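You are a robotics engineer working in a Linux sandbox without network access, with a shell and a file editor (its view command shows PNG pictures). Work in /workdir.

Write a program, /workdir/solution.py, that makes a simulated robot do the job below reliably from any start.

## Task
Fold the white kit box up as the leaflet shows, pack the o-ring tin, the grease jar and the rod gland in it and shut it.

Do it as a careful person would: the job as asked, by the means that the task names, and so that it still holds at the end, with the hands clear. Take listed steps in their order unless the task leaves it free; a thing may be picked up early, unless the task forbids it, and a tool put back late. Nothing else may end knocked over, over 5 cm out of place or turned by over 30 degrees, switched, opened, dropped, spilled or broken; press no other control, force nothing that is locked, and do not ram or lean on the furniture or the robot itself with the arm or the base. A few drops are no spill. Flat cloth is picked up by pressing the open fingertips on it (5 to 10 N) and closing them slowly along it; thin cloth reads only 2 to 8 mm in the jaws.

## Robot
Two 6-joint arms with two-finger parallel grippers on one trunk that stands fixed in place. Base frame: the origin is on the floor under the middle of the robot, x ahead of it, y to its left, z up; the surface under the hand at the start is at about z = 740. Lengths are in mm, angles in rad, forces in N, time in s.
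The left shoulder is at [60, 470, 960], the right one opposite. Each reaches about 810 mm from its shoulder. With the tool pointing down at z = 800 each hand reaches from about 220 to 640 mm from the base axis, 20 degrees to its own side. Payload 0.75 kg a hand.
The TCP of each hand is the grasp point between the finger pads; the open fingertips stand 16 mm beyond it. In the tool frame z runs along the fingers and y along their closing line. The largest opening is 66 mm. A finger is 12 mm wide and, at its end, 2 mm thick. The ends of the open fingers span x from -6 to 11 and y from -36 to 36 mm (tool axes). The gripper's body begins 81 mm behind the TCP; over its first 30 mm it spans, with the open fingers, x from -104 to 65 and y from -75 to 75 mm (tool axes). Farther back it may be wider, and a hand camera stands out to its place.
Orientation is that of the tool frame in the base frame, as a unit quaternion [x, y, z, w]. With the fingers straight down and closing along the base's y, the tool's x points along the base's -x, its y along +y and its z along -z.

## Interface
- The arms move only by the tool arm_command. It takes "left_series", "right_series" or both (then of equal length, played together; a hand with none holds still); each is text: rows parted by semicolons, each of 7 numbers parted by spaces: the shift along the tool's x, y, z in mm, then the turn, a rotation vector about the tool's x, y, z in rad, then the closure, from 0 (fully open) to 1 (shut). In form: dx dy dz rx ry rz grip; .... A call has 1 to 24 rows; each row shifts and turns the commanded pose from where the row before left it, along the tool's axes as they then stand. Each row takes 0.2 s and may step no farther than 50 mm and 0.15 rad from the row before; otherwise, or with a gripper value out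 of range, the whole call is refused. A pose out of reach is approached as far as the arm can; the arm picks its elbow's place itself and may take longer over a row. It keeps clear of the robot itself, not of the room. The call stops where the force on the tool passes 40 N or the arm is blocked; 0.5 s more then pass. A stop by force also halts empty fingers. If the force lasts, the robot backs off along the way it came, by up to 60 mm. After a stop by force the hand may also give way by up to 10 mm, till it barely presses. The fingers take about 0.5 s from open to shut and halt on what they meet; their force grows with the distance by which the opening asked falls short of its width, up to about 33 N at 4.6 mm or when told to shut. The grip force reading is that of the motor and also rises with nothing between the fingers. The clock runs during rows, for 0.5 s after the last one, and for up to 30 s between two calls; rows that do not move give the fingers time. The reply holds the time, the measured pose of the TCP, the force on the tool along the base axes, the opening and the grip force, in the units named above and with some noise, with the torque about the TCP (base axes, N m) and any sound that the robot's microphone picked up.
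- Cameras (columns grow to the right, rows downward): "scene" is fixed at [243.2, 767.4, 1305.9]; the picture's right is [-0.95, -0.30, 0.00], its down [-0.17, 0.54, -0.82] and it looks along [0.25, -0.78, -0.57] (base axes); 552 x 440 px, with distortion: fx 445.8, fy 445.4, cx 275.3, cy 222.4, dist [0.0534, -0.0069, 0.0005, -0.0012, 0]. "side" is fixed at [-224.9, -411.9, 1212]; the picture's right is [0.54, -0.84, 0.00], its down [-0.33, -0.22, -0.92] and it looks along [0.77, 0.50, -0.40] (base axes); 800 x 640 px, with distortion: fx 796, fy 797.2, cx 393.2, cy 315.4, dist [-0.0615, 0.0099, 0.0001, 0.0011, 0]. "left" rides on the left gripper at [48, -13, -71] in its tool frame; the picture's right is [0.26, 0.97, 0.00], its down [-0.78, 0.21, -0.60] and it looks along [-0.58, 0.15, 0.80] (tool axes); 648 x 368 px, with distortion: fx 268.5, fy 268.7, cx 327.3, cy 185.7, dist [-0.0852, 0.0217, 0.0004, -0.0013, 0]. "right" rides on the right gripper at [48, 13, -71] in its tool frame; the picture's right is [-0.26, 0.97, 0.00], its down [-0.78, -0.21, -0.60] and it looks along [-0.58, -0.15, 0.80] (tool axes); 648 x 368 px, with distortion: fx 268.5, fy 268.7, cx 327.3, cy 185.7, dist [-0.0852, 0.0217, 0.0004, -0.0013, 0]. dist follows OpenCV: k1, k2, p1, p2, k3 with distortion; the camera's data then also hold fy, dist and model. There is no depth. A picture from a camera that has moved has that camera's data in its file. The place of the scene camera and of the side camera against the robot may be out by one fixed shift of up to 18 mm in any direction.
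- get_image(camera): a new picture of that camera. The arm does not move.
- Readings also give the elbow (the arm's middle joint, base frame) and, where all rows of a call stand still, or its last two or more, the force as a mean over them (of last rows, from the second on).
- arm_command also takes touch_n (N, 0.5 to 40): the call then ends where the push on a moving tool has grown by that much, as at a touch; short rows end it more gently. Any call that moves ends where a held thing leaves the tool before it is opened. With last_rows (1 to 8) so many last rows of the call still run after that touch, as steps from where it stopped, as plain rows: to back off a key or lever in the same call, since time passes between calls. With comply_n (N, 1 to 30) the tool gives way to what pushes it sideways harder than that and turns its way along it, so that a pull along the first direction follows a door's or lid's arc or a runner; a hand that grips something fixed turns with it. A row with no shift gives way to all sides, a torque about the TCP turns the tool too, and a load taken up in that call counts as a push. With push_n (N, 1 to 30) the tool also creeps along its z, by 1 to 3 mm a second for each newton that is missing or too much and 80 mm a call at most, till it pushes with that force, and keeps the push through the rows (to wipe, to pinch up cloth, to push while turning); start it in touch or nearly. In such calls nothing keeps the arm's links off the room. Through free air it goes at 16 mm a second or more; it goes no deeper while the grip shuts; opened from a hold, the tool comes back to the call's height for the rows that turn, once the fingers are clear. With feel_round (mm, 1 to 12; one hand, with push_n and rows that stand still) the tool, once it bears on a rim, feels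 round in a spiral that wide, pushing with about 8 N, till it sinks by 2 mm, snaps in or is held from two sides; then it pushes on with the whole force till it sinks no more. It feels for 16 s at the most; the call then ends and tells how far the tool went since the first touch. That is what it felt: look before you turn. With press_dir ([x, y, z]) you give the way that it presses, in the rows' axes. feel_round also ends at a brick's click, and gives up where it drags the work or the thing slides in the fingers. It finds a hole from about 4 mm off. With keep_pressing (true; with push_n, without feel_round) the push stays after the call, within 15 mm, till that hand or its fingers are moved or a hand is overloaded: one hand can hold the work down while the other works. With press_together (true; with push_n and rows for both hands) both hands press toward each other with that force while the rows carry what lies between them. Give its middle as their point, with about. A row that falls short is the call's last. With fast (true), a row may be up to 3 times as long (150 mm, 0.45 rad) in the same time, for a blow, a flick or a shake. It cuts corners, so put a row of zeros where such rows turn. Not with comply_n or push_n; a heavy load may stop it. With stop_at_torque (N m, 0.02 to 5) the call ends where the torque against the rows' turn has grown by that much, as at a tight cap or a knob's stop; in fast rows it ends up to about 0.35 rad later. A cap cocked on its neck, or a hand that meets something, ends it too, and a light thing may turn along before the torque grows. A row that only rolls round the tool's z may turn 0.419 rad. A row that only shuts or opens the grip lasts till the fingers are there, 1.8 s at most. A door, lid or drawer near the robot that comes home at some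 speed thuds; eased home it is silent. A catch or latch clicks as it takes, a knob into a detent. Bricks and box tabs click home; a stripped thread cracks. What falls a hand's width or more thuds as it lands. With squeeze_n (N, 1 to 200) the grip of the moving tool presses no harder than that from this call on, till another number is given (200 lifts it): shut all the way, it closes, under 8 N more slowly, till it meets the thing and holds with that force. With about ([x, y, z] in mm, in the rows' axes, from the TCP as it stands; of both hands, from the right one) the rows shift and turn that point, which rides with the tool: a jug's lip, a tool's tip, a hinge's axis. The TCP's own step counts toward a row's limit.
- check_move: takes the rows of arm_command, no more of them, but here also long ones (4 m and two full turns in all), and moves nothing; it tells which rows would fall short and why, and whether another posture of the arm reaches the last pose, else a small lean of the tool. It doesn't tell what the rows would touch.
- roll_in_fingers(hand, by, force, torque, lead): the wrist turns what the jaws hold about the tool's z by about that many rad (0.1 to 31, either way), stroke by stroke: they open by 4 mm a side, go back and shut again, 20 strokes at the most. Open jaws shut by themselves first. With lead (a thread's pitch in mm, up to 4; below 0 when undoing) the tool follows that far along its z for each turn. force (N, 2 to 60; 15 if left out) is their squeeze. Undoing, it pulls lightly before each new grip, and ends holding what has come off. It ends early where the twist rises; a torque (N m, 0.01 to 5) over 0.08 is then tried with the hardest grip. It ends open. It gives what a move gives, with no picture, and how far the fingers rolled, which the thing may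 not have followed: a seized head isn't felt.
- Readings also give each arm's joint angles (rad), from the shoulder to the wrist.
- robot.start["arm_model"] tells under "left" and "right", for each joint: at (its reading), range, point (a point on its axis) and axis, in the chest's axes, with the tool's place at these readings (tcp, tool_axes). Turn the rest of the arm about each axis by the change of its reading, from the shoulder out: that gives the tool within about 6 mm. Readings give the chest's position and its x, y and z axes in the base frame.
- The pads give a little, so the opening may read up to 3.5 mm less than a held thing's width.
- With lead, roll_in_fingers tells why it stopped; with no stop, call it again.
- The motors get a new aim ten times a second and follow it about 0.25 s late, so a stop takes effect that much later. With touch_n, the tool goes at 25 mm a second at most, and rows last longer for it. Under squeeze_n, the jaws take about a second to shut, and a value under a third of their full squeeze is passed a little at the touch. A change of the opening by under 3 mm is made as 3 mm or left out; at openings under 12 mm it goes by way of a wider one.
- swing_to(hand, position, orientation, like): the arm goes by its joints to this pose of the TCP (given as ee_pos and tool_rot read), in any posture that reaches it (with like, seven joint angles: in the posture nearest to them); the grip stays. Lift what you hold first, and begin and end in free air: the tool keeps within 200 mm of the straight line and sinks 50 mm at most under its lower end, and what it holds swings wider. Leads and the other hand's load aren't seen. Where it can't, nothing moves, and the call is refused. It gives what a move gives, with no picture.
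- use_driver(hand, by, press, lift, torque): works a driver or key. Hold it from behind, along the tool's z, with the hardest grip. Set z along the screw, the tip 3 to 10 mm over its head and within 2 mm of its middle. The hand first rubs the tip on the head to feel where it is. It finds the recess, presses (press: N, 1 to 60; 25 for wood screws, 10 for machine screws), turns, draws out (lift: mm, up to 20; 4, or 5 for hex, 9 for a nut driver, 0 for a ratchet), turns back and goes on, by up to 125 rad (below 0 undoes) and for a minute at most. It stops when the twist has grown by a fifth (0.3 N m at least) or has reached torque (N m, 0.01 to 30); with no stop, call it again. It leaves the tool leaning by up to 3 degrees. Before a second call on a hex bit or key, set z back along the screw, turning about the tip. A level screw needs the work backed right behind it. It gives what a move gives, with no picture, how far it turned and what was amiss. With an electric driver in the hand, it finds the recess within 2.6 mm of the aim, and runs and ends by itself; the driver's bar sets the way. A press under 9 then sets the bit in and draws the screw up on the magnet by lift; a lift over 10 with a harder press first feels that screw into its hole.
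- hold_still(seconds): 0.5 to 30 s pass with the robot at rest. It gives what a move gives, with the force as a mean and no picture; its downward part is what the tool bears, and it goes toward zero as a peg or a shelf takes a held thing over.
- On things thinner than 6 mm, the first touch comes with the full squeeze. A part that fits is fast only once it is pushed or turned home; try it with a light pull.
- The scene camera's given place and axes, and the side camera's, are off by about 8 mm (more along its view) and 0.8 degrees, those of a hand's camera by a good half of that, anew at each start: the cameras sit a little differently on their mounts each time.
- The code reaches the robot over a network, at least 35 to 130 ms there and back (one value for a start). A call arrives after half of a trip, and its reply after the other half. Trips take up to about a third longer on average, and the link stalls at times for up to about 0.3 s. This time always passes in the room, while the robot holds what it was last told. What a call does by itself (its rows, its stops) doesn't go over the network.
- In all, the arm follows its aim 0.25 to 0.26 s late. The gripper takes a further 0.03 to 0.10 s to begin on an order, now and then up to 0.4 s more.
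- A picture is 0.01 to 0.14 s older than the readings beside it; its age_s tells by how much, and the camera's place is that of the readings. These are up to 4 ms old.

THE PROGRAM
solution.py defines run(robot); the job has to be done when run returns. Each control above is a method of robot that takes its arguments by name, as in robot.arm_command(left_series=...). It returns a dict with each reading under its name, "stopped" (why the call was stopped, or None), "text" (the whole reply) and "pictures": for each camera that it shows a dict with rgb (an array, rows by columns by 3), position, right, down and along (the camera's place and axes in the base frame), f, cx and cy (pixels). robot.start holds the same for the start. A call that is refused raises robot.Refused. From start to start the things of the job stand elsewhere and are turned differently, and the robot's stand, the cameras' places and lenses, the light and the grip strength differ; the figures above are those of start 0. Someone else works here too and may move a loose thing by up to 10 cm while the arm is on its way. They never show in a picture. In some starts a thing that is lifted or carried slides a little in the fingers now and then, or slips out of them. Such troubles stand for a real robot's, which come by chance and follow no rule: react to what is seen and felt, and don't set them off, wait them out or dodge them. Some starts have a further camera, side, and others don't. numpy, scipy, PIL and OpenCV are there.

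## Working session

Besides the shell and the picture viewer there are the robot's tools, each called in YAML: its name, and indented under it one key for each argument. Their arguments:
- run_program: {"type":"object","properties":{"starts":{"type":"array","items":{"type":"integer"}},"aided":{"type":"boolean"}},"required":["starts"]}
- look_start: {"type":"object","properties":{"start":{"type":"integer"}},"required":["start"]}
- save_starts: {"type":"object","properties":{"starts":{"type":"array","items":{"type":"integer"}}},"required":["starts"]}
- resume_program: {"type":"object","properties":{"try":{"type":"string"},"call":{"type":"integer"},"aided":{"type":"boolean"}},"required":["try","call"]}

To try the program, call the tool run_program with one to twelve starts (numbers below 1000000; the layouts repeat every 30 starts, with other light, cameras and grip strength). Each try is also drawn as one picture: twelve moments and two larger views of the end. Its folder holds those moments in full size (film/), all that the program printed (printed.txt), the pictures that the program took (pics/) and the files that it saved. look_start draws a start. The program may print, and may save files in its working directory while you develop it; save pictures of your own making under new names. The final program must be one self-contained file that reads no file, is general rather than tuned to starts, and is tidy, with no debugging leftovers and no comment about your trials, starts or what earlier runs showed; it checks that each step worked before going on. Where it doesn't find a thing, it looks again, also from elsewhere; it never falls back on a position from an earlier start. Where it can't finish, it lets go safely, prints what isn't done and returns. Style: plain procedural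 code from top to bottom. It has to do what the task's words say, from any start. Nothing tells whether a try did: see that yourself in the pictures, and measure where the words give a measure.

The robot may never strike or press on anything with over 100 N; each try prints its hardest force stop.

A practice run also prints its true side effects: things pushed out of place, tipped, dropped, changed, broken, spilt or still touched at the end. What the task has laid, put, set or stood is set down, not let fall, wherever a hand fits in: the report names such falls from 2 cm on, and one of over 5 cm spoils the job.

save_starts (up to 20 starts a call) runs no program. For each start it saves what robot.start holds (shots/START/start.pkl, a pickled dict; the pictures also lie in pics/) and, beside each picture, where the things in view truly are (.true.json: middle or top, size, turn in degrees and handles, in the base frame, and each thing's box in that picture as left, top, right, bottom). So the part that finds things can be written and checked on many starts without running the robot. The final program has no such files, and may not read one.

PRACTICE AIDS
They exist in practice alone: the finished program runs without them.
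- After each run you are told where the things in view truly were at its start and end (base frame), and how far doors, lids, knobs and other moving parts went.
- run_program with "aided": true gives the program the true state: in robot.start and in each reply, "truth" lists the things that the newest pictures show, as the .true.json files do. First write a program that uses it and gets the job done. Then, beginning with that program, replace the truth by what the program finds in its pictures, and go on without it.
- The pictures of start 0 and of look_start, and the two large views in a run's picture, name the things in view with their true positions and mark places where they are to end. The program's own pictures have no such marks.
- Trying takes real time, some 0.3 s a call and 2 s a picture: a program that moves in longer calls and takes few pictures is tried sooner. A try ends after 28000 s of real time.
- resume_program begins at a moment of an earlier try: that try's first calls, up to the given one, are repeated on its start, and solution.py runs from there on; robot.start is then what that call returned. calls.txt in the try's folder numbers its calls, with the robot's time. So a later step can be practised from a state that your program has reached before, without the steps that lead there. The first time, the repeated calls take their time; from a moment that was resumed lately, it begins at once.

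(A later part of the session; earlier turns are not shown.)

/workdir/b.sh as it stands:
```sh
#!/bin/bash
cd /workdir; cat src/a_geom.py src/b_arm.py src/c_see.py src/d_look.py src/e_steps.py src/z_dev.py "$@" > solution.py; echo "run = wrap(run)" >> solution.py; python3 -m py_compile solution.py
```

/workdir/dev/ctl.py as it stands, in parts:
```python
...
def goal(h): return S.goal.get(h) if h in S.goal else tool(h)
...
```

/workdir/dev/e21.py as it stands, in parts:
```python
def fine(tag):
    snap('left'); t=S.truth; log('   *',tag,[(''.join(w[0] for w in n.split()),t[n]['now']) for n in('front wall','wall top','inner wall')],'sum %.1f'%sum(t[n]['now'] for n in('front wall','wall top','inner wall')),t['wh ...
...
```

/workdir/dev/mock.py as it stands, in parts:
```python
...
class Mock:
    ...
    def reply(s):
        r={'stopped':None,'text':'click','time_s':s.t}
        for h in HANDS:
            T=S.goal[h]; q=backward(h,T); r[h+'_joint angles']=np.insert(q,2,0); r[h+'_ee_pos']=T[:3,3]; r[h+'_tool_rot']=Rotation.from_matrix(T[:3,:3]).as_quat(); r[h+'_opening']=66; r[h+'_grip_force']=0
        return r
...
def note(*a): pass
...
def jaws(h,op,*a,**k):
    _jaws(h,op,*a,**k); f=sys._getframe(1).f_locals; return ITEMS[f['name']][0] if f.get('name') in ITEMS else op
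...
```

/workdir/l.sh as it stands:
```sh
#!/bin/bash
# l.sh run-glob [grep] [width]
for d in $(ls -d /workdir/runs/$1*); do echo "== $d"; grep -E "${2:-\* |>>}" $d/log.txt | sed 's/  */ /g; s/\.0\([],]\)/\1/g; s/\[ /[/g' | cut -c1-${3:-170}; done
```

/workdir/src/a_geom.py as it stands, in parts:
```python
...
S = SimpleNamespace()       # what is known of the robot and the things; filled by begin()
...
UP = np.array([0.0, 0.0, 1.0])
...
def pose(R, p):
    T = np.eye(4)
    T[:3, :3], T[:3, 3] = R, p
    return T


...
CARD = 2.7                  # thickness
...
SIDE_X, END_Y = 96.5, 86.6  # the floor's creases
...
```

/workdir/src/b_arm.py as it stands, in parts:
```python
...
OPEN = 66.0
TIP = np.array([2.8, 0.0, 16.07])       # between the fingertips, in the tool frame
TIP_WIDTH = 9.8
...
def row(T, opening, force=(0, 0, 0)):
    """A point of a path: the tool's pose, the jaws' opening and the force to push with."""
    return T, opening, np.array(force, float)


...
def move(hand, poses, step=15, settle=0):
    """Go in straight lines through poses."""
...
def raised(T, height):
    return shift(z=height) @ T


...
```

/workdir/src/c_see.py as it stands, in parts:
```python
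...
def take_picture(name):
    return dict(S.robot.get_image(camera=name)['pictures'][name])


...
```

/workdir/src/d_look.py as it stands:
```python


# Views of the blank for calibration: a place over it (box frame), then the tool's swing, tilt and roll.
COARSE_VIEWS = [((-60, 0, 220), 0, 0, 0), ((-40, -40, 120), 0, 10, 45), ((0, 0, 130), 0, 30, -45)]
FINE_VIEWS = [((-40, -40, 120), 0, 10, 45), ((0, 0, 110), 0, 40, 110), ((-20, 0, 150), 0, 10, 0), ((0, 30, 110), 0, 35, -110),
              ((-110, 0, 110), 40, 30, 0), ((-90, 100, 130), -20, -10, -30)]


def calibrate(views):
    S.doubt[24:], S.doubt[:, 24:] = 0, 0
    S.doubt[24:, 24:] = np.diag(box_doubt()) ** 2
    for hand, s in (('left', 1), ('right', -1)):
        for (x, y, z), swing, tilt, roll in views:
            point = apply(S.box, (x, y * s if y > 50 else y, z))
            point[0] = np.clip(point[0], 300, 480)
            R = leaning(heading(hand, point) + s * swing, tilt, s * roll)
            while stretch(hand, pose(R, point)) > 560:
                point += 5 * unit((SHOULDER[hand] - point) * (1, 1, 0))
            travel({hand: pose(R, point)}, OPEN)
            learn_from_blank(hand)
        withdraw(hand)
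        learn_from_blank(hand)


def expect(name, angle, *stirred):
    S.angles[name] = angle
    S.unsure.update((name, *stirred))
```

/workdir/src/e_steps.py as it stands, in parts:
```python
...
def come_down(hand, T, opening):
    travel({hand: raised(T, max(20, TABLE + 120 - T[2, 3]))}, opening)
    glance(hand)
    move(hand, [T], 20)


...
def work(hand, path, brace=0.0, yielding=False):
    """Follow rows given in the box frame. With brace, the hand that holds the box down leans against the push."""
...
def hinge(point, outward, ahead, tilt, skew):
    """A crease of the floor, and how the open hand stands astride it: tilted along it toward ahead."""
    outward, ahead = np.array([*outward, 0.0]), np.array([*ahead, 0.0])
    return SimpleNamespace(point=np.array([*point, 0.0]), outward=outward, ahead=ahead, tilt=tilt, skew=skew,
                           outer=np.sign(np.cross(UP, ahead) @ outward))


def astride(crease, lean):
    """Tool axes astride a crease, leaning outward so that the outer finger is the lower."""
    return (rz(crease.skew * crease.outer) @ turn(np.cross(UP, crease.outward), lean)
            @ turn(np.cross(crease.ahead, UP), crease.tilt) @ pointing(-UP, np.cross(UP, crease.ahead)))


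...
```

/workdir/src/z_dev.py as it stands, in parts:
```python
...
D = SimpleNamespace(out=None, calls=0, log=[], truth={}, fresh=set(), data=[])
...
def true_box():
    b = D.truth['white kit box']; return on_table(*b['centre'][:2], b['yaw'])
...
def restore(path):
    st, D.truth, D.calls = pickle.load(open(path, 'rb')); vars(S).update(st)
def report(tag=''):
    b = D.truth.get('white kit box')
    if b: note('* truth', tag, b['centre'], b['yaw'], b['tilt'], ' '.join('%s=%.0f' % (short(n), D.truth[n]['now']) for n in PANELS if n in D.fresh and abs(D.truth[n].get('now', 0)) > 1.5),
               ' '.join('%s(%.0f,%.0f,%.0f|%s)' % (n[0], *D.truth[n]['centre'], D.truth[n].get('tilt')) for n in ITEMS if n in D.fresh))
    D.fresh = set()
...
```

```bash
cd /workdir; cat src/c_see.py; cat src/y_truth.py src/z_dev.py; ls runs | tail -5; ls dev
```

```text
# ---------------------------------------------------------------- cameras

def camera_pose(picture):
    """The camera's pose as given with its picture."""
    U, _, V = np.linalg.svd(np.column_stack([picture['right'], picture['down'], picture['along']]))
    return pose(U @ V, picture['position'])


def project(picture, camera, points):
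    """Pixels of points, for a camera at a pose in the points' frame."""
    P = apply(inverse(camera), points)
    depth = np.maximum(P[..., 2], 1e-3)
    x, y = P[..., 0] / depth, P[..., 1] / depth
    k1, k2, p1, p2, k3 = picture['dist']
    r = np.minimum(x * x + y * y, 3)
    k = 1 + k1 * r + k2 * r ** 2 + k3 * r ** 3
    return np.stack([picture['f'] * (x * k + 2 * p1 * x * y + p2 * (r + 2 * x * x)) + picture['cx'],
                     picture['fy'] * (y * k + 2 * p2 * x * y + p1 * (r + 2 * y * y)) + picture['cy']], -1)


def sample(image, pixels, outside=np.nan):
    return map_coordinates(image, [pixels[..., 1], pixels[..., 0]], order=1, cval=outside)


def edge_normals(picture, camera, points, along, outward):
    """Pixels of points on edges, and the edges' outward normals in the picture."""
    u = project(picture, camera, points)
    t = project(picture, camera, points + 0.3 * along) - u
    n = t[:, ::-1] * (1, -1) / (np.linalg.norm(t, axis=1, keepdims=True) + 1e-12)
    return u, n * np.sign(((project(picture, camera, points + 0.3 * outward) - u) * n).sum(1))[:, None]


def robust_fit(residuals, x, steps, prior, scale, rounds):
    """Gauss-Newton from x with a prior (an inverse covariance) about zero; gives x, what the data say of it,
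    and the residuals."""
    for _ in range(rounds):
        r = residuals(x)
        J = np.array([(residuals(x + d) - r) / d.sum() for d in np.diag(steps)]).T
        w = 1 / (1 + (r / (2 * scale)) ** 2) / scale ** 2
        information = J.T @ (J * w[:, None])
        x = x - np.linalg.solve(information + prior, J.T @ (w * r) + prior @ x)
    return x, information, residuals(x)


NUDGE_STEPS = [1e-4] * 3 + [0.01] * 3


def nominal_mount(hand):
    s = 1 if hand == 'left' else -1
    return pose(rz(90 - s * 14.85) @ rx(-36.65), (48, -13 * s, -71))


def fit_mount(hand, picture):
    """The hand camera's pose in the tool frame, from the outlines of the open fingers; and how well they fit."""
    y = OPEN / 2
    edges = [((0, y, 16.07), (5.6, y, 16.07), (0, 0, 1)), ((-2.8, y + 0.2, 14.07), (-16.3, y + 3.9, -23.9), (-1, 0, 0)),
             ((8.3, y + 3.36, 13.07), (13.4, y + 14, -11.9), (1, 1, 0))]
    edges = np.r_[edges, np.array(edges) * (1, -1, 1)]
    points, along, outward = np.array([(a + (b - a) * u, unit(b - a), n) for a, b, n in edges
                                       for u in np.linspace(0, 1, 10)]).transpose(1, 0, 2)
    grey = cv2.GaussianBlur(picture['rgb'].astype(np.float32).mean(2), (0, 0), 0.6)
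    mount, x = nominal_mount(hand), np.zeros(6)
    for reach in (30, 22, 15, 8, 4, 2, 2):
        u, n = edge_normals(picture, mount @ nudge(x), points, along, outward)
        offsets = np.arange(-reach - 2, reach + 2.01, 0.25)
        profile = sample(grey, u[:, None] + n[:, None] * offsets[:, None], 0)
        rise = np.where(profile[:, :-16] > 75, 0, profile[:, 12:-4] - profile[:, 4:-12])
        found, seen = u + n * offsets[8:-8][rise.argmax(1)][:, None], rise.max(1) > 25
        x, _, r = robust_fit(lambda x: ((project(picture, mount @ nudge(x), points) - found) * n).sum(1)[seen],
                             x, NUDGE_STEPS, np.diag([200.0] * 3 + [0.28] * 3) ** 2, reach / 5, 3)
    return mount @ nudge(x), np.sum(abs(r) < 0.8) / len(points)


def finger_mask(picture, mount, opening):
    """The pixels that a hand's own fingers cover."""
    tip = [(-2.1, 0, 16), (7.7, 0, 16), (7.7, 2, 16), (-2.1, 2, 16), (-22, 5, -40), (19, 5, -40), (19, 26, -40),
           (-22, 26, -40)]
    root = [(x, y, z) for x in (-26, 21) for y, z in ((5, -40), (28, -40), (28, -62), (4, -62))]
    mask = np.zeros(picture['rgb'].shape[:2], np.uint8)
    for part in (tip, root):
        for s in (1, -1):
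            corners = (np.array(part) + (0, opening / 2, 0)) * (1, s, 1)
            points = np.array([a + (b - a) * u for a in corners for b in corners for u in (0, 0.25, 0.5)])
            pixels = np.clip(project(picture, mount, points), -3000, 3000).astype(np.int32)
            cv2.fillConvexPoly(mask, cv2.convexHull(pixels), 1)
    return cv2.dilate(mask, np.ones((5, 5))) > 0


def take_picture(name):
    return dict(S.robot.get_image(camera=name)['pictures'][name])


# ---------------------------------------------------------------- calibrating the arms on the flat blank

RIM, SLIT, CREASE = range(3)
BLANK_RIM = [[(0, -198.4), (35, -198.4)], [(38, -201.4), (68, -201.4)], [(71, -198.4), (91.4, -198.4), (94.1, -143)],
             [(99.5, -143), (138.5, -143), (148, -123), (147.7, -83.3)], [(149.5, -83.3), (149.5, 83.3)],
             [(147.3, 83.3), (147, 123.5), (137.3, 143), (104, 143)],
             [(104.7, 150.2), (115.6, 159.9), (123.6, 171), (130.9, 184.5), (136, 195.7), (135.3, 276.7), (91.5, 293.9)],
             [(85.6, 303), (74.7, 344.8), (0, 344.8)]]
BLANK_SLITS = [[(38, -79.7), (68, -79.7)], [(99, -88), (99, -136)], [(97.7, 88), (97.7, 136)]]
BLANK_CREASES = [[(96.2, -75), (96.2, 75)], [(0, 86.4), (90, 86.4)], [(103, 83.2), (143, 83.2)],
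                 [(103, -82.6), (143, -82.6)], [(0, 139.4), (85, 139.4)], [(91, 152), (91, 288)], [(0, 300.2), (80, 300.2)]]


def blank_marks():
    """Points on the lines of the flat blank, with each line's direction, outward normal and kind."""
    marks = []
    for kind, chains in enumerate((BLANK_RIM, BLANK_SLITS, BLANK_CREASES)):
        for a, b in (pair for chain in chains for pair in zip(np.array(chain), np.array(chain[1:]))):
            length, t = np.linalg.norm(b - a), unit(b - a)
            n = max(1, int((length - 3) / 5))
            for u in (np.arange(n) - (n - 1) / 2) * 5 + length / 2:
                marks += [(*((a + t * u) * (s, 1)), CARD, t[1] * s, -t[0], 0, kind) for s in (1, -1)]
    marks = np.array(marks)
    return marks[:, :3], np.cross(UP, marks[:, 3:6]), marks[:, 3:6], marks[:, 6].astype(int)


def find_marks(picture, light, camera, marks, reach):
    """Search across each mark of the blank for its line in the picture: where, the normal, and whether found."""
    points, along, outward, kind = marks
    u, n = edge_normals(picture, camera, points, along, outward)
    offsets = np.arange(-reach - 5, reach + 5.01, 0.5)
    pixels = u[:, None] + n[:, None] * offsets[:, None]
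    profile = np.mean([sample(light, pixels + (n[:, ::-1] * (k, -k))[:, None]) for k in (-1.5, 0, 1.5)], 0)

    def at(*steps):
        return np.mean([profile[:, 10 + k:len(offsets) - 10 + k] for k in steps], 0)

    beside = np.minimum(at(-10), at(10))
    rim = np.where(at(-6) > 0.72, at(-2) - at(2), 0) / 0.13
    slit = np.where(beside > 0.72, beside - at(-2, 0, 2), 0) / 0.13
    groove = at(-3, -1, 1, 3)
    crease = np.where((groove > 0.65) & (abs(at(-10) - at(10)) < 0.06), at(-10, -9, 9, 10) - groove, 0) / 0.03
    score = np.nan_to_num(np.choose(kind[:, None], [rim, slit, crease])) * np.isfinite(at(-10, 0, 10))
    offsets, each = offsets[10:-10], np.arange(len(points))
    best = (score * (1 - 0.3 * (offsets / reach) ** 2)).argmax(1)
    seen = (score[each, best] > 1) & (best > 0) & (best < len(offsets) - 1) & (apply(inverse(camera), points)[:, 2] > 20)
    best = np.clip(best, 1, len(offsets) - 2)
    best = np.clip(best - 1 + np.argmax([score[each, best + k] for k in (-1, 0, 1)], 0), 1, len(offsets) - 2)
    a, b, c = (score[each, best + k] for k in (-1, 0, 1))
    offset = offsets[best] + 0.5 * np.clip((a - c) / (2 * (a - 2 * b + c) - 1e-9), -0.5, 0.5)
    return u + n * offset[:, None], n, seen & (a > 0) & (c > 0)


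def fit_blank(picture, light, camera, prior, reaches):
    """The camera's pose over the flat blank, what the picture says of it, and how many marks fit."""
    marks, x = blank_marks(), np.zeros(6)
    for reach in reaches:
        found, n, seen = find_marks(picture, light, camera @ nudge(x), marks, reach)
        seen &= (marks[3] != CREASE) | (reach <= 8)
        points, found, n = marks[0][seen], found[seen], (n * np.where(marks[3] == CREASE, 0.5, 1)[:, None])[seen]
        x, information, r = robust_fit(lambda x: ((project(picture, camera @ nudge(x), points) - found) * n).sum(1),
                                       x, NUDGE_STEPS, prior, max(0.6, reach / 3), 2)
    return camera @ nudge(x), information, np.sum(abs(r) < 1)


def box_state():
    return np.array([np.arctan2(S.box[1, 0], S.box[0, 0]), S.box[0, 3], S.box[1, 3]])


def box_at(state):
    return on_table(state[1], state[2], np.degrees(state[0]))


def learn_from_blank(hand):
    """One Kalman step on the arms' errors and the blank's place, from a picture of the flat blank."""
    picture = take_picture(hand)
    blue = cv2.GaussianBlur(picture['rgb'][..., 2].astype(np.float32), (0, 0), 0.7)
    light = np.where(finger_mask(picture, S.mount[hand], S.reply[hand + '_opening']), np.nan, blue / np.percentile(blue, 92))

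    def camera(x):
        return inverse(box_at(x[24:])) @ tool(hand, x[:24]) @ S.mount[hand]

    x = np.r_[S.errors, box_state()]
    expected = camera(x)
    J = np.array([between(expected, camera(x + d)) / 1e-4 for d in np.eye(len(x)) * 1e-4]).T
    noise = np.diag([0.002] * 3 + [0.5] * 3) ** 2
    spread = J @ S.doubt @ J.T + noise
    prior, wide = np.linalg.inv(spread), spread[0, 0] + spread[1, 1] > 0.025 ** 2
    starts = [np.zeros(6)] + [s * np.linalg.cholesky(spread)[:, k] for k in range(3 * wide) for s in (1.3, -1.3)]
    reaches = (30, 20, 12, 8, 4, 3) if wide else (12, 8, 4, 3)
    fits = [fit_blank(picture, light, expected @ nudge(d), prior, reaches) for d in starts]
    seen, information, count = max(fits, key=lambda fit: fit[2])
    surprise = between(expected, seen)
    if not wide:
        surprise = np.linalg.solve(information + prior * 1e-3, (information + prior) @ surprise)
    spread = spread + 2 * np.linalg.inv(information + prior * 1e-3)
    misfit = surprise @ np.linalg.solve(spread, surprise)
    note('calib', hand, count, surprise * (57.3, 57.3, 57.3, 1, 1, 1), 'chi %.1f' % misfit)
    if count < 40 or misfit > 60:
        return False
    aim = joints_for(hand, S.goal[hand])
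    gain = S.doubt @ J.T @ np.linalg.inv(spread)
    x = x + gain @ surprise
    S.errors, S.box, S.doubt = x[:24], box_at(x[24:]), S.doubt - gain @ J @ S.doubt
    S.goal[hand] = tool_at(hand, aim)
    return True


def box_doubt(): return [.005, .4, .4]
def snapshots(cams):
    for c in cams:
        if c in HANDS or c in D.cams: take_picture(c)
def look():
    snapshots(('left', 'right', 'scene')); S.box = true_box()
    for n in PANELS:
        if n in D.fresh and n != 'floor': S.angles[n] = D.truth[n]['now']
    S.unsure = set(); report('look')
def glance(hand):
    take_picture(hand); off = between(S.box, true_box())
    if np.linalg.norm(off[3:]) > 12: report('moved'); raise Failed('the box has been moved')
def items_from_truth():
    for n in ITEMS: S.items[n] = np.array([*D.truth[n]['centre'][:2], D.truth[n]['foot_top_z'][0]])
def find_items():
    travel({'right': pose(leaning(20, -8, 10), (360, -240, 1030))}, OPEN); snapshots(('right',)); travel({'right': READY['right']}); snapshots(('right',)); items_from_truth(); report('items')
def find_item_below(name): take_picture('right'); items_from_truth(); report('below')
def bare_table(name, point): return float(point[1] > -290 and point[0] > 330 and point[0] < 575)
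def survey():
    D.cams = list(S.robot.start['pictures'])
    for h in HANDS: S.mount[h], q = fit_mount(h, S.robot.start['pictures'][h]); note('mount', h, q)
    travel(READY); snapshots(('left', 'right', 'scene', 'side')); S.box = true_box(); report('start')
    calibrate(COARSE_VIEWS); look()


# ================================================================ development hooks (not in the final program)
import pickle, time, traceback
np.set_printoptions(precision=1, suppress=True, linewidth=220)
D = SimpleNamespace(out=None, calls=0, log=[], truth={}, fresh=set(), data=[])
def note(*a): print('#%d' % D.calls, *a, file=D.out, flush=True)
def short(n): return ''.join(w[0] for w in n.split())
def take_truth(r):
    for t in r.get('truth') or []:
        n = t['name'].replace('white kit box ', ''); D.truth[n] = t; D.fresh.add(n)
def true_box():
    b = D.truth['white kit box']; return on_table(*b['centre'][:2], b['yaw'])
def state(): return {k: v for k, v in vars(S).items() if k not in ('robot', 'reply')}
class Spy:
    def __init__(s, robot): s.r = robot; s.start = robot.start; s.Refused = robot.Refused
    def arm_command(s, **k):
        r = s.r.arm_command(**k); D.calls += 1
        D.data.append({a: v for a, v in r.items() if a not in ('pictures', 'truth', 'text')})
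        extra = [l for l in r['text'].split('\n') if not l.startswith(('left_', 'right_', 'time_s', 'chest', 'left joints', 'right joints', 'truth', 'stops so far'))]
        if extra: note('>>', extra)
        return r
    def hold_still(s, **k): D.calls += 1; return s.r.hold_still(**k)
    def get_image(s, camera):
        r = s.r.get_image(camera=camera); D.calls += 1; take_truth(r); p = dict(r['pictures'][camera])
        p['rgb'] = cv2.imencode('.png', p['rgb'])[1]
        D.log.append(dict(call=D.calls, tag=[f.name for f in traceback.extract_stack()[-6:-1]], cam=camera, pic=p, truth=r.get('truth'), S=pickle.dumps(state()),
                          reply={k: v for k, v in S.reply.items() if k not in ('pictures', 'truth', 'arm_model')}))
        return r
_play = play
def play(paths, yielding=False):
    who = [f.name for f in traceback.extract_stack()[-4:-1] if f.name not in ('work', 'until', '<lambda>')]
    try: _play(paths, yielding)
    finally:
        for h in paths:
            T, G, B = tool(h), S.goal[h], S.box if S.box is not None else np.eye(4)
            note('   ', '/'.join(who), h[0], 't=%.0f' % S.reply['time_s'], 'at', apply(inverse(B), T[:3, 3]), 'err', B[:3, :3].T @ (T[:3, 3] - G[:3, 3]), 'F', S.reply[h + '_wrist_force'], 'op', S.reply[h + '_opening'], 'd %d' % stretch(h, G))
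def checkpoint(name): pickle.dump((state(), D.truth, D.calls), open(name + '.pkl', 'wb')); note('* saved', name)
def restore(path):
    st, D.truth, D.calls = pickle.load(open(path, 'rb')); vars(S).update(st)
def report(tag=''):
    b = D.truth.get('white kit box')
    if b: note('* truth', tag, b['centre'], b['yaw'], b['tilt'], ' '.join('%s=%.0f' % (short(n), D.truth[n]['now']) for n in PANELS if n in D.fresh and abs(D.truth[n].get('now', 0)) > 1.5),
               ' '.join('%s(%.0f,%.0f,%.0f|%s)' % (n[0], *D.truth[n]['centre'], D.truth[n].get('tilt')) for n in ITEMS if n in D.fresh))
    D.fresh = set()
_print = print
def print(*a, **k):
    _print(*a, **k)
    if 'file' not in k: note('* print', *a)
def wrap(main):
    def run(robot):
        D.out = open('log.txt', 'w'); take_truth(robot.start); t0 = time.time()
        try: main(Spy(robot))
        except BaseException: note('* crash', traceback.format_exc()); raise
        finally:
            note('* end', 'sim %.0f real %.0f' % (S.reply['time_s'], time.time() - t0), time.ctime(t0))
            pickle.dump(D.log, open('log.pkl', 'wb')); pickle.dump(D.data, open('data.pkl', 'wb'))
    return run
047_start26
048_start26
049_start0
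049_start3
049_start6
aud.py
aud2.py
aud3.py
aud4.py
aud5.py
core.py
crop.py
ctl.py
do.py
do2.py
do3.py
do4.py
do5.py
do6.py
e1.py
e10.py
e11.py
e12.py
e13.py
e14.py
e15.py
e16.py
e17.py
e18.py
e19.py
e2.py
e20.py
e21.py
e22.py
e23.py
e24.py
e25.py
e26.py
e27.py
e28.py
e29.py
e3.py
e4.py
e5.py
e6.py
e7.py
e8.py
e9.py
fing.py
fing2.py
fit0.py
fr.py
fr2.py
fr3.py
fr4.py
hull.py
kin.py
kin2.py
lay.py
lib.py
mock.py
model.py
mont.py
o3.py
ops.py
opt.py
opt2.py
rv.py
stiff.py
stiff2.py
t2.py
t3.py
t4.py
view.py
vis.py
```

```bash
cd /workdir; ./l.sh 049_start3 'lift_edge|fold_over|\* truth|print' 190 | sed -n 1,75p
```

```text
== /workdir/runs/049_start3
#5 * truth start [405, 93, 741] 8.0 0 o(538,-180,751|0) g(359,-160,752|0) r(637,-136,751|0)
#26 * truth look [405, 93, 741] 8.0 0 o(538,-180,751|0) g(359,-160,752|0) r(637,-136,751|0)
#30 * truth items [405, 93, 741] 8.0 0 o(538,-180,751|0) g(359,-160,752|0) r(637,-136,751|0)
#32 * truth below [405, 93, 741] 8.0 0 o(538,-180,751|0) g(359,-160,752|0) r(637,-136,751|0)
#46 * truth items [405, 93, 741] 8.0 0 o(548,-263,751|0) g(359,-160,752|0) r(637,-136,751|0)
#49 * truth look [405, 93, 741] 8.0 0 o(548,-263,751|0) g(359,-160,752|0) r(637,-136,751|0)
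#51 * truth below [405, 93, 741] 8.0 0 o(548,-263,751|0) g(359,-160,752|0) r(637,-136,751|0)
#65 * truth items [405, 93, 741] 8.0 0 o(548,-263,751|0) g(370,-264,752|0) r(637,-136,751|0)
#68 * truth look [405, 93, 741] 8.0 0 o(548,-263,751|0) g(370,-264,752|0) r(637,-136,751|0)
#70 * truth below [405, 93, 741] 8.0 0 o(548,-263,751|0) g(370,-264,752|0) r(637,-136,751|0)
#84 * truth items [405, 93, 741] 8.0 0 o(548,-263,751|0) g(370,-264,752|0) r(458,-281,751|0)
#87 * truth look [405, 93, 741] 8.0 0 o(548,-263,751|0) g(370,-264,752|0) r(458,-281,751|0)
#102 * truth look [438, 46, 742] 2.0 0 o(548,-263,751|0) g(370,-264,752|0) r(458,-281,751|0)
#140 lift_edge/come_down/travel r t=221 at [-132.9 -16.1 118.7] err [-4.4 0.1 -1.3] F [-6, -14.1, 2.4] op 65.9 d 491
#142 lift_edge/come_down/move r t=223 at [-128.3 -16.6 32.9] err [0.2 -0.5 -1.2] F [0.1, 2.4, 4.7] op 65.9 d 483
#143 raise_side/lift_edge r t=226 at [-119.1 -16. 22.8] err [0.4 0.2 0.6] F [-15.7, -12.8, 9.7] op 65.9 d 488
#143 raise_side/lift_edge l t=226 at [33.4 20.9 17.2] err [1.6 -0.6 0.3] F [10, -7.3, 14.1] op 0.0 d 474
#144 raise_side/lift_edge r t=229 at [-88.3 -24.4 58.1] err [13.5 -8.2 -4.1] F [-1.5, -1.4, -9.2] op 65.9 d 498
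#144 raise_side/lift_edge l t=229 at [33.6 22.8 17.3] err [1.8 1.3 0.3] F [16.2, -10.5, 11.4] op 0.0 d 474
#146 raise_side/lift_edge r t=234 at [-129.5 -18.3 36.8] err [1.4 -2. 0.6] F [2.5, 3.1, 5.1] op 65.9 d 475
#146 raise_side/lift_edge l t=234 at [33.1 23. 17.4] err [1.3 1.5 0.4] F [4.1, -4.6, 14.6] op 0.0 d 474
#147 raise_side/fold_over r t=239 at [-56. -22.7 49.7] err [5.8 -5. -4.8] F [2.3, 3.3, 5.7] op 29.8 d 497
#147 raise_side/fold_over l t=239 at [33.1 20.5 17.4] err [0.4 2.3 0.5] F [6.9, -3.9, 15.8] op 0.0 d 474
#148 raise_side/fold_over r t=241 at [-62.4 -27.7 25. ] err [-8.3 -10. -19.8] F [-7.1, -8.6, 19] op 30.1 d 500
#148 raise_side/fold_over l t=241 at [34.1 19.8 17.4] err [0.4 2.3 0.4] F [0.3, -1.4, 15.2] op 0.0 d 474
#150 raise_side/fold_over r t=248 at [-94.5 -15.7 97.7] err [1.8 1.3 0.3] F [-1.3, -1.1, -9.3] op 39.7 d 512
#150 raise_side/fold_over l t=248 at [34. 20.1 17.4] err [0.3 2.6 0.5] F [-0.5, -0.5, 17.1] op 0.0 d 474
#157 * truth look [436, 51, 741] 2.0 0 o(548,-263,751|0) g(370,-264,752|0) r(458,-281,751|0)
#163 lift_edge/come_down/travel r t=273 at [-125.9 -14.4 120.7] err [2.6 1.8 0.7] F [-7.7, -14.8, 1.8] op 65.9 d 494
#165 lift_edge/come_down/move r t=274 at [-128.7 -18.1 34.1] err [-0.2 -1.9 -0.1] F [2.6, 3.5, 5.8] op 65.9 d 487
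#166 raise_side/lift_edge r t=278 at [-119.6 -15.7 22.9] err [-0.1 0.4 0.8] F [-13.7, -8.9, 10.2] op 65.9 d 491
#166 raise_side/lift_edge l t=278 at [32.5 22.1 17.3] err [0.7 0.6 0.3] F [11.2, -7.9, 13.7] op 0.0 d 469
#167 raise_side/lift_edge r t=281 at [-89.3 -22.5 59.5] err [12.9 -6.3 -3.3] F [-2.3, -2.4, -7.7] op 65.9 d 501
#167 raise_side/lift_edge l t=281 at [31.9 22.5 17.3] err [0.1 1. 0.4] F [4.3, -3.4, 15.2] op 0.0 d 469
#169 raise_side/lift_edge r t=286 at [-133.6 -16.9 36.8] err [-2.2 -0.6 0.6] F [2, 3.2, 5.1] op 65.9 d 478
#169 raise_side/lift_edge l t=286 at [31.7 22.8 17.3] err [-0.2 1.3 0.3] F [7.9, -6, 14.6] op 0.0 d 469
#170 raise_side/fold_over r t=291 at [-57.5 -23.2 49.8] err [4.3 -5.5 -4.7] F [3.4, 2.9, 5] op 29.8 d 498
#170 raise_side/fold_over l t=291 at [32.9 21. 17.1] err [-0.3 1.4 0.2] F [11.4, -5.3, 17.5] op 0.0 d 469
#171 raise_side/fold_over r t=293 at [-65.3 -27. 24.8] err [-11.2 -9.3 -20. ] F [-12.4, -17.5, 18.8] op 29.8 d 501
#171 raise_side/fold_over l t=293 at [33.1 20.9 17.1] err [-0.1 1.5 0.2] F [11, -7.2, 15.3] op 0.0 d 469
#173 raise_side/fold_over r t=300 at [-96.4 -16. 96.3] err [-0.1 1. -1.1] F [-0.8, -0.3, -8.6] op 39.7 d 514
#173 raise_side/fold_over l t=300 at [32.8 21.2 17.4] err [-0.5 1.8 0.5] F [1, -0.5, 16.7] op 0.0 d 469
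#180 * truth look [433, 54, 741] 2.0 0 o(548,-263,751|0) g(370,-264,752|0) r(458,-281,751|0)
#186 lift_edge/come_down/travel r t=324 at [-129.8 -16.1 119.3] err [-1.3 0.1 -0.7] F [-7.5, -14.6, 3.3] op 65.9 d 495
#188 lift_edge/come_down/move r t=326 at [-129.9 -17.2 33.5] err [-1.4 -1. -0.7] F [2.5, 3.8, 6.1] op 65.9 d 488
#189 raise_side/lift_edge r t=329 at [-120.7 -15.6 23. ] err [-1.2 0.6 0.8] F [-17.8, -17.3, 12.3] op 65.9 d 492
#189 raise_side/lift_edge l t=329 at [29.9 23.3 16.9] err [-1.9 1.8 -0. ] F [7.4, -4.7, 14.6] op 0.0 d 465
#190 raise_side/lift_edge r t=333 at [-90.3 -23.7 61.5] err [12.6 -7.5 -2.1] F [-1.7, -3.5, -8.3] op 65.9 d 502
#190 raise_side/lift_edge l t=333 at [29.6 23.4 17.1] err [-2.3 1.9 0.2] F [1.2, -1.6, 16.2] op 0.0 d 465
#192 raise_side/lift_edge r t=337 at [-133.9 -14.8 37.3] err [-1.4 1.5 1.1] F [2.6, 3.6, 5.2] op 65.9 d 479
#192 raise_side/lift_edge l t=337 at [29.5 23.5 17. ] err [-2.4 2. 0.1] F [-2.7, -0.1, 17] op 0.0 d 465
#193 raise_side/fold_over r t=342 at [-57.2 -23.1 50.2] err [4.6 -5.4 -4.3] F [2.1, 1.7, 5.6] op 29.8 d 499
#193 raise_side/fold_over l t=342 at [32.8 20.3 16.9] err [-2.2 2.1 -0. ] F [2.3, -0.5, 19.3] op 0.0 d 465
#194 raise_side/fold_over r t=344 at [-66.2 -26.4 24.9] err [-12.1 -8.7 -19.9] F [-10, -14, 21] op 30.1 d 502
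#194 raise_side/fold_over l t=344 at [32.7 20.4 16.9] err [-2.2 2.2 -0. ] F [-2.8, 0.7, 16.8] op 0.0 d 465
#196 raise_side/fold_over r t=352 at [-95.8 -16.1 97.1] err [0.5 0.9 -0.3] F [-1.5, -0.5, -8.4] op 39.7 d 515
#196 raise_side/fold_over l t=352 at [32.7 20.3 16.9] err [-2.2 2.2 -0. ] F [-2.3, 1.6, 20.2] op 0.0 d 465
#203 * truth look [430, 58, 741] 2.0 0 o(548,-263,751|0) g(370,-264,752|0) r(458,-281,751|0)
#209 lift_edge/come_down/travel r t=376 at [-133.3 -14. 119.9] err [-4.8 2.1 -0.1] F [-6.9, -15.2, 1.4] op 65.9 d 497
#211 lift_edge/come_down/move r t=378 at [-130.4 -16.2 33.5] err [-1.9 -0.1 -0.6] F [0.3, 1.1, 5.7] op 65.9 d 490
#212 raise_side/lift_edge r t=381 at [-118.5 -14.8 22.8] err [1. 1.4 0.6] F [-13.6, -12.9, 12.1] op 65.9 d 495
#212 raise_side/lift_edge l t=381 at [31.5 20.8 17.2] err [-0.3 -0.7 0.3] F [12.3, -8.2, 14.9] op 0.0 d 461
#213 raise_side/lift_edge r t=384 at [-86.8 -23.7 57. ] err [14.6 -7.6 -4.8] F [-2.8, -1.4, -7.8] op 65.9 d 504
#213 raise_side/lift_edge l t=384 at [31.4 21.3 17.2] err [-0.4 -0.2 0.3] F [10.1, -6.1, 16.2] op 0.0 d 461
#215 raise_side/lift_edge r t=389 at [-128.5 -16.8 34.9] err [1.8 -0.6 -1.3] F [2, 3.3, 5.7] op 65.9 d 482
#215 raise_side/lift_edge l t=389 at [30.8 22.1 17. ] err [-1. 0.6 0.1] F [-0.3, -1, 17] op 0.0 d 461
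#216 raise_side/fold_over r t=394 at [-57. -23.2 49. ] err [4.8 -5.5 -5.5] F [3.5, 4.3, 4.1] op 30.1 d 502
#216 raise_side/fold_over l t=394 at [32.3 20.5 17.2] err [-0.4 1.1 0.2] F [3.6, -1.6, 19.1] op 0.0 d 461
#217 raise_side/fold_over r t=396 at [-63.6 -26.6 25.1] err [-9.5 -8.8 -19.7] F [-11.9, -19, 20] op 30.1 d 505
#217 raise_side/fold_over l t=396 at [31.8 20.1 17. ] err [-0.2 1.2 0.1] F [-0.3, -0.3, 16.2] op 0.0 d 461
#219 raise_side/fold_over r t=403 at [-95.4 -14.1 98.1] err [0.9 2.9 0.6] F [-1.3, -0.7, -9] op 40.0 d 518
#219 raise_side/fold_over l t=403 at [31.8 20.1 17.1] err [-0.2 1.2 0.2] F [0, 1.1, 18.6] op 0.0 d 461
#226 * truth look [431, 60, 741] 2.0 0 ls=2 o(548,-263,751|0) g(370,-264,752|0) r(458,-281,751|0)
#232 lift_edge/come_down/travel r t=428 at [-125.8 -13.3 123.2] err [2.7 2.9 3.2] F [-7.3, -16.9, 2.2] op 65.9 d 500
```

```bash
cd /workdir; wc -l dev/e*.py dev/ops.py dev/do*.py | tail -40; grep -h '"""\|# ' dev/e?.py dev/e1?.py dev/ops.py | cut -c1-200 | sort -u | head -50; ./l.sh '049_start[06]' 'raise_side/lift_edge [rl] .*op 6|\* truth look|saved' 150 | cut -c1-140
```

```text
   17 dev/e1.py
    7 dev/e10.py
   20 dev/e11.py
   13 dev/e12.py
    7 dev/e13.py
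    7 dev/e14.py
    8 dev/e15.py
    5 dev/e16.py
   18 dev/e17.py
   11 dev/e18.py
    7 dev/e19.py
   17 dev/e2.py
   18 dev/e20.py
   16 dev/e21.py
   12 dev/e22.py
    6 dev/e23.py
    9 dev/e24.py
    8 dev/e25.py
    8 dev/e26.py
   10 dev/e27.py
   10 dev/e28.py
   14 dev/e29.py
   20 dev/e3.py
   25 dev/e4.py
   14 dev/e5.py
   29 dev/e6.py
   24 dev/e7.py
   22 dev/e8.py
   10 dev/e9.py
   46 dev/ops.py
   33 dev/do.py
   37 dev/do2.py
   66 dev/do3.py
  127 dev/do4.py
   76 dev/do5.py
   50 dev/do6.py
  827 total
        # left hand lifts the far side with the inner face of its outer finger
        # right hand holds the base
    """closing axis along y, leaning back along y, housing toward x*away"""
    """keys: (T,g,F) -> rows"""
    """s: side, e: end; the inner finger sweeps the ear round its crease, then both pinch it to the side"""
    """tool pose with the lowest corner of a fingertip at height p[2], its inner edge over p[:2]"""
== /workdir/runs/049_start0
#26 * truth look [455, 49, 741] 8.0 0 o(486,-245,751|0) g(586,-260,752|0) r(350,-176,751|0)
#26 * saved coarse
#49 * truth look [455, 49, 741] 8.0 0 o(486,-245,751|0) g(586,-260,752|0) r(350,-260,751|0)
#64 * truth look [445, 41, 742] 3.0 0 o(486,-245,751|0) g(586,-260,752|0) r(350,-260,751|0)
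#96 * saved fine
#105 raise_side/lift_edge r t=160 at [-120. -14.6 23.1] err [-0.5 1.6 0.9] F [-21.4, -18.9, 10.7] op 65.9 d 486
#106 raise_side/lift_edge r t=164 at [-90.3 -22.7 59.5] err [12.1 -6.6 -3.5] F [-2, -1.2, -8] op 65.9 d 496
#108 raise_side/lift_edge r t=168 at [-131.6 -16.6 35.6] err [0.1 -0.3 -0.6] F [3.7, 2.8, 4.6] op 65.9 d 471
#119 * truth look [442, 44, 741] 3.0 0 o(486,-245,751|0) g(586,-260,752|0) r(350,-260,751|0)
#128 raise_side/lift_edge r t=210 at [-119.4 -15.3 23.1] err [0.1 0.8 0.9] F [-19.5, -16, 9.2] op 65.9 d 487
#129 raise_side/lift_edge r t=214 at [-105.7 -14.4 58.8] err [-3.8 1.8 -3.7] F [-12.7, -2.8, -5.4] op 65.9 d 497
#131 raise_side/lift_edge r t=218 at [-129.9 -17.6 34.5] err [1.2 -1.3 -1.7] F [2.4, 3.4, 5.5] op 65.5 d 473
#142 * truth look [441, 49, 741] 3.0 0 ls=87 lbe=-21 lfe=-21 o(486,-245,751|0) g(586,-260,752|0) r(350,-260,751|0)
#157 * truth look [364, 32, 742] 1.0 0 ls=86 lbe=-21 lfe=-21 o(486,-245,751|0) g(586,-260,752|0) r(350,-260,751|0)
#172 * truth look [347, 30, 742] 0.0 0 ls=86 lbe=-21 lfe=-21 o(486,-245,751|0) g(586,-260,752|0) r(350,-260,751|0)
#180 raise_side/lift_edge l t=301 at [117.4 44. 22.9] err [-1.6 2.3 1.1] F [13.8, -2.8, -3.2] op 65.9 d 502
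#181 raise_side/lift_edge l t=304 at [102.1 49.1 55.5] err [1.6 7.4 -6. ] F [24, -6.7, -6.2] op 65.9 d 485
#183 raise_side/lift_edge l t=309 at [128.3 42.4 35.6] err [-0.9 0.6 -0.3] F [-18.5, 9.3, 5.3] op 65.9 d 519
#193 * truth look [342, 27, 742] 2.0 0 rfe=-35 ls=86 lbe=-21 lfe=-21 o(486,-245,751|0) g(586,-260,752|0) r(350,-260,751|0)
#201 raise_side/lift_edge l t=344 at [114.6 41.5 23.1] err [-4.5 -0.2 1.3] F [15.2, -5.4, -1.6] op 65.9 d 492
#202 raise_side/lift_edge l t=347 at [79.4 40.7 43.1] err [-19.2 -1. -16.1] F [14.6, -9.4, -8.9] op 65.9 d 474
#204 raise_side/lift_edge l t=352 at [125.5 40.8 35.3] err [-0.7 -1. -0.6] F [-17.4, 9.9, 4.1] op 65.9 d 506
#214 * truth look [340, 23, 742] 2.0 0 rs=90 rbe=-35 rfe=-40 ls=86 lbe=-21 lfe=-21 o(486,-245,751|0) g(586,-260,752|0) r(350,-260,751|0)
#214 * saved sides
#225 * truth look [340, 23, 742] 2.0 0 rs=94 rbe=-35 rfe=-40 ls=86 lbe=-21 lfe=-21 o(486,-245,751|0) g(586,-260,752|0) r(350,-260,751|0)
#236 * truth look [340, 23, 742] 2.0 0 rs=94 rbe=-35 rfe=-40 ls=86 lbe=-21 lfe=-21 o(486,-245,751|0) g(586,-260,752|0) r(350,-260,751|0)
#247 * truth look [340, 23, 742] 2.0 0 rs=94 rbe=-35 rfe=-40 ls=86 lbe=-21 lfe=-21 o(486,-245,751|0) g(586,-260,752|0) r(350,-260,751|0)
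#258 * truth look [340, 23, 742] 2.0 0 rs=94 rbe=-35 rfe=-40 ls=86 lbe=-21 lfe=-21 o(486,-245,751|0) g(586,-260,752|0) r(350,-260,751|0)
== /workdir/runs/049_start6
#26 * truth look [455, 185, 741] 11.0 0 o(289,-164,751|0) g(384,-243,752|0) r(501,-144,751|0)
#26 * saved coarse
#49 * truth look [455, 185, 741] 11.0 0 o(485,-262,751|0) g(384,-243,752|0) r(501,-144,751|0)
#68 * truth look [455, 185, 741] 11.0 0 o(485,-262,751|0) g(384,-243,752|0) r(560,-278,751|0)
#83 * truth look [442, 53, 742] 1.0 0 o(485,-262,751|0) g(384,-243,752|0) r(560,-278,751|0)
#98 * truth look [438, 44, 741] 0.0 0 o(485,-262,751|0) g(384,-243,752|0) r(560,-278,751|0)
#130 * saved fine
#139 raise_side/lift_edge r t=218 at [-119.8 -16.3 22.2] err [-0.3 -0.1 0.1] F [-14.8, -10.8, 10] op 66.1 d 489
#140 raise_side/lift_edge r t=221 at [-107.3 -16.1 56.7] err [-5. 0.1 -5.6] F [-11.8, -1.1, -5.7] op 66.1 d 498
#142 raise_side/lift_edge r t=226 at [-132.2 -17.1 37. ] err [-0.6 -0.9 0.8] F [2.5, 3.5, 5.2] op 66.1 d 476
#153 * truth look [435, 48, 741] 0.0 0 ls=86 lbe=-16 lfe=-16 o(485,-262,751|0) g(384,-243,752|0) r(560,-278,751|0)
#168 * truth look [358, 31, 742] 0.0 0 ls=85 lbe=-16 lfe=-16 o(485,-262,751|0) g(384,-243,752|0) r(560,-278,751|0)
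#183 * truth look [346, 29, 742] -1.0 0 ls=85 lbe=-16 lfe=-16 o(485,-262,751|0) g(384,-243,752|0) r(560,-278,751|0)
#191 raise_side/lift_edge l t=309 at [117.3 42.6 23.3] err [-1.7 0.9 1.4] F [20.1, -7.2, -3.5] op 66.1 d 506
#192 raise_side/lift_edge l t=312 at [101.3 48.3 56.7] err [0.9 6.6 -4.9] F [24.1, -7.2, -4.3] op 66.1 d 488
#194 raise_side/lift_edge l t=317 at [128.9 41.3 35.2] err [-0.2 -0.5 -0.7] F [-18.1, 9.6, 3.6] op 66.1 d 522
#204 * truth look [340, 27, 742] 2.0 0 rfe=-35 ls=85 lbe=-16 lfe=-16 o(485,-262,751|0) g(384,-243,752|0) r(560,-278,751|0)
#212 raise_side/lift_edge l t=352 at [114.1 43.3 23.3] err [-5. 1.6 1.5] F [16, -4, 0] op 66.1 d 491
#213 raise_side/lift_edge l t=356 at [79. 41.7 44.6] err [-19.2 0. -14.4] F [13.3, -9.3, -7.5] op 66.1 d 472
#215 raise_side/lift_edge l t=360 at [124.2 42.5 34.6] err [-1.5 0.7 -1.3] F [-16.1, 9.6, 4.9] op 66.1 d 503
#225 * truth look [338, 22, 742] 2.0 0 rs=90 rbe=-35 rfe=-40 ls=85 lbe=-16 lfe=-16 o(485,-262,751|0) g(384,-243,752|0) r(560,-278,751|0)
#225 * saved sides
#236 * truth look [337, 22, 741] 2.0 0 rs=94 rbe=-35 rfe=-40 ls=85 lbe=-16 lfe=-16 o(485,-262,751|0) g(384,-243,752|0) r(560,-278,751|0)
#247 * truth look [336, 22, 742] 2.0 0 rs=94 rbe=-35 rfe=-40 ls=85 lbe=-16 lfe=-16 o(485,-262,751|0) g(384,-243,752|0) r(560,-278,751|0)
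#258 * truth look [336, 21, 742] 1.0 0 rs=94 rbe=-35 rfe=-40 ls=85 lbe=-16 lfe=-16 o(485,-262,751|0) g(384,-243,752|0) r(560,-278,751|0)
#269 * truth look [335, 19, 742] 1.0 0 rs=94 rbe=-35 rfe=-40 ls=85 lbe=-16 lfe=-16 o(485,-262,751|0) g(384,-243,752|0) r(560,-278,751|0)
```

```bash
cd /workdir; grep "saved" runs/049_start3/log.txt; ls runs/049_start3; cat > dev/x1.py <<'EOF'
def inner_corner(crease, R, opening):
    corners = [R @ (TIP + (x, -crease.outer * opening / 2, 0)) for x in (-TIP_WIDTH / 2, TIP_WIDTH / 2)]
    return min(corners, key=lambda corner: corner[2])
def levering(crease, angle, z, down, opening, width, lean0=1.5, inner=-9):
    R = astride(crease, lean0 - angle)
    return row(pose(R, crease.point + inner * crease.outward + (CARD + z) * UP - inner_corner(crease, R, width)), opening, -down * UP)
def trial(hand, crease, top, press, squeeze, lean0):
    L = lambda a, z, down, opening, width: levering(crease, a, z, down, opening, width, lean0)
    move(hand, [S.box @ L(0, 12, 0, OPEN, OPEN)[0]], 15)
    work(hand, [L(0, z, down, OPEN, OPEN) for z, down in ((7, 0), (3, 0), (0, 0), (0, press / 4), (0, press / 2), (0, press), (0, press))])
    w = jaws(hand, 54, 5, squeeze_n=squeeze)
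    note('* pinch', press, squeeze, lean0, w, S.reply[hand + '_grip_force'])
    work(hand, [L(a, 0, press, 54, 63) for a in np.linspace(1, top, int(top / 3) + 1)])
    note('* lifted', S.reply[hand + '_opening'], S.reply[hand + '_grip_force'])
    take_picture('scene'); report('top')
    work(hand, [L(top * u, 0, press * u, 54, 63) for u in (0.75, 0.5, 0.25, 0)])
    jaws(hand, OPEN, squeeze_n=200)
    move(hand, [raised(S.goal[hand], 15)], 5)
    take_picture('scene'); S.box = true_box(); report('after')
def run(robot):
    S.robot, S.reply = robot, robot.start; restore('/workdir/runs/049_start3/fine.pkl'); D.cams = ['scene']
    crease = hinge((-SIDE_X, -20), (-1, 0), (0, 1), 20, 4)
    come_down('right', S.box @ levering(crease, 0, 20, 0, OPEN, OPEN)[0], OPEN)
    for press, squeeze, lean0 in ((16, 8, 1.5), (16, 12, 1.5), (12, 8, 1.5), (16, 5, 1.5), (16, 8, 0.5), (16, 8, 2.5), (8, 8, 1.5)):
        trial('right', crease, 8, press, squeeze, lean0)
    trial('right', crease, 35, 16, 8, 1.5)
EOF
./b.sh src/y_truth.py dev/x1.py
```

```text
#26 * saved coarse
#134 * saved fine
#321 * saved sides
calls.txt
coarse.pkl
data.pkl
film
film.png
fine.pkl
log.pkl
log.txt
pics
printed.txt
sides.pkl
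solution.py
```

resume_program:
  try: "049_start3"
  call: 134
  aided: true

```text
start 3: the program crashed; ended at 332 s after 70 calls; force stops 0; side effects: kit box is still touched; picture: runs/050_start3/film.png
truly, at the start (base frame, mm): white kit box middle [405.0, 93.0, 741.0], turned 8.0 degrees; o-ring tin middle [538.0, -180.0, 751.0], turned -177.0 degrees; white kit box inside top [405.0, 94.0, 743.0], turned 8.0 degrees; grease jar middle [359.0, -160.0, 752.0], turned 95.0 degrees; rod gland middle [637.0, -136.0, 751.0], turned 161.0 degrees; white kit box inner wall middle [431.0, -78.0, 741.0], turned to -0.0 degrees (shut 90.0, open 0.0); white kit box left side middle [284.0, 74.0, 741.0], turned to 0.0 degrees (shut 90.0, open 0.0); white kit box wall top middle [426.0, -49.0, 741.0], turned to -0.0 degrees (shut 90.0, open 0.0); white kit box left front ear middle [300.0, -37.0, 741.0], turned to -0.0 degrees (shut 90.0, open 0.0); white kit box front wall middle [422.0, -19.0, 741.0], turned to -0.0 degrees (shut 90.0, open 0.0); white kit box left back ear middle [267.0, 186.0, 741.0], turned to 0.0 degrees (shut 90.0, open 0.0); white kit box back wall middle [389.0, 205.0, 741.0], turned to -0.0 degrees (shut 90.0, open 0.0); white kit box right front ear middle [544.0, -1.0, 741.0], turned to -0.0 degrees (shut 90.0, open 0.0); white kit box left lid wing middle [261.0, 298.0, 741.0], turned to 0.0 degrees (shut 90.0, open 0.0); white kit box right side middle [527.0, 111.0, 741.0], turned to 0.0 degrees (shut 90.0, open 0.0); white kit box lid middle [373.0, 311.0, 741.0], turned to 0.0 degrees (shut 90.0, open 0.0)
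truly, at the end (base frame, mm): white kit box middle [445.0, 49.0, 741.0], turned 2.0 degrees; o-ring tin middle [548.0, -263.0, 751.0], turned 175.0 degrees; white kit box inside top [445.0, 51.0, 743.0], turned 2.0 degrees; grease jar middle [370.0, -264.0, 752.0], turned 82.0 degrees; rod gland middle [458.0, -281.0, 751.0], turned -162.0 degrees; white kit box left side middle [322.0, 45.0, 742.0], turned to 0.1 degrees (shut 90.0, open 0.0); white kit box left front ear middle [326.0, -68.0, 742.0], turned to 0.1 degrees (shut 90.0, open 0.0); white kit box left back ear middle [319.0, 157.0, 742.0], turned to 0.1 degrees (shut 90.0, open 0.0); white kit box front wall middle [449.0, -64.0, 742.0], turned to 0.1 degrees (shut 90.0, open 0.0); white kit box wall top middle [450.0, -94.0, 742.0], turned to -0.1 degrees (shut 90.0, open 0.0); white kit box back wall middle [442.0, 162.0, 742.0], turned to 0.1 degrees (shut 90.0, open 0.0); white kit box inner wall middle [451.0, -123.0, 742.0], turned to 0.1 degrees (shut 90.0, open 0.0); white kit box right side middle [568.0, 53.0, 742.0], turned to 0.1 degrees (shut 90.0, open 0.0); white kit box right front ear middle [572.0, -59.0, 742.0], turned to 0.0 degrees (shut 90.0, open 0.0); white kit box left lid wing middle [325.0, 270.0, 742.0], turned to 0.4 degrees (shut 90.0, open 0.0); white kit box right back ear middle [565.0, 165.0, 742.0], turned to 0.2 degrees (shut 90.0, open 0.0)
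truly, parts that move: white kit box inner wall turns from 90 (shut) to 0 (open) degrees: -0 at the start, -0 to 0.1 on the way, 0.1 at the end; white kit box left side turns from 90 (shut) to 0 (open) degrees: 0 at the start, -0.1 to 10.2 on the way, 0.1 at the end; white kit box wall top turns from 90 (shut) to 0 (open) degrees: -0 at the start, -0.1 to -0 on the way, -0.1 at the end; white kit box left front ear turns from 90 (shut) to 0 (open) degrees: -0 at the start, -0 to 0.1 on the way, 0.1 at the end; white kit box front wall turns from 90 (shut) to 0 (open) degrees: -0 at the start, -0 to 0.1 on the way, 0.1 at the end; white kit box left back ear turns from 90 (shut) to 0 (open) degrees: 0 at the start, 0 to 0.1 on the way, 0.1 at the end; white kit box back wall turns from 90 (shut) to 0 (open) degrees: -0 at the start, -0 to 0.1 on the way, 0.1 at the end; white kit box right front ear turns from 90 (shut) to 0 (open) degrees: -0 at the start, -0 to -0 on the way, 0 at the end
Traceback (most recent call last):
  File "solution.py", line 1369, in run
    try: main(Spy(robot))
         ~~~~^^^^^^^^^^^^
  File "solution.py", line 1425, in run
    trial('right', crease, 35, 16, 8, 1.5)
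    ~~~~~^^^^^^^^^^^^^^^^^^^^^^^^^^^^^^^^^
  File "solution.py", line 1412, in trial
    work(hand, [L(a, 0, press, 54, 63) for a in np.linspace(1, top, int(top / 3) + 1)])
    ~~~~^^^^^^^^^^^^^^^^^^^^^^^^^^^^^^^^^^^^^^^^^^^^^^^^^^^^^^^^^^^^^^^^^^^^^^^^^^^^^^^
  File "solution.py", line 676, in work
    play(paths, yielding)
    ~~~~^^^^^^^^^^^^^^^^^
  File "solution.py", line 1349, in play
    try: _play(paths, yielding)
         ~~~~~^^^^^^^^^^^^^^^^^
  File "solution.py", line 325, in play
    raise Failed(S.reply['stopped'] or 'a pose is out of reach')
<run_path>.Failed: a pose is out of reach
```

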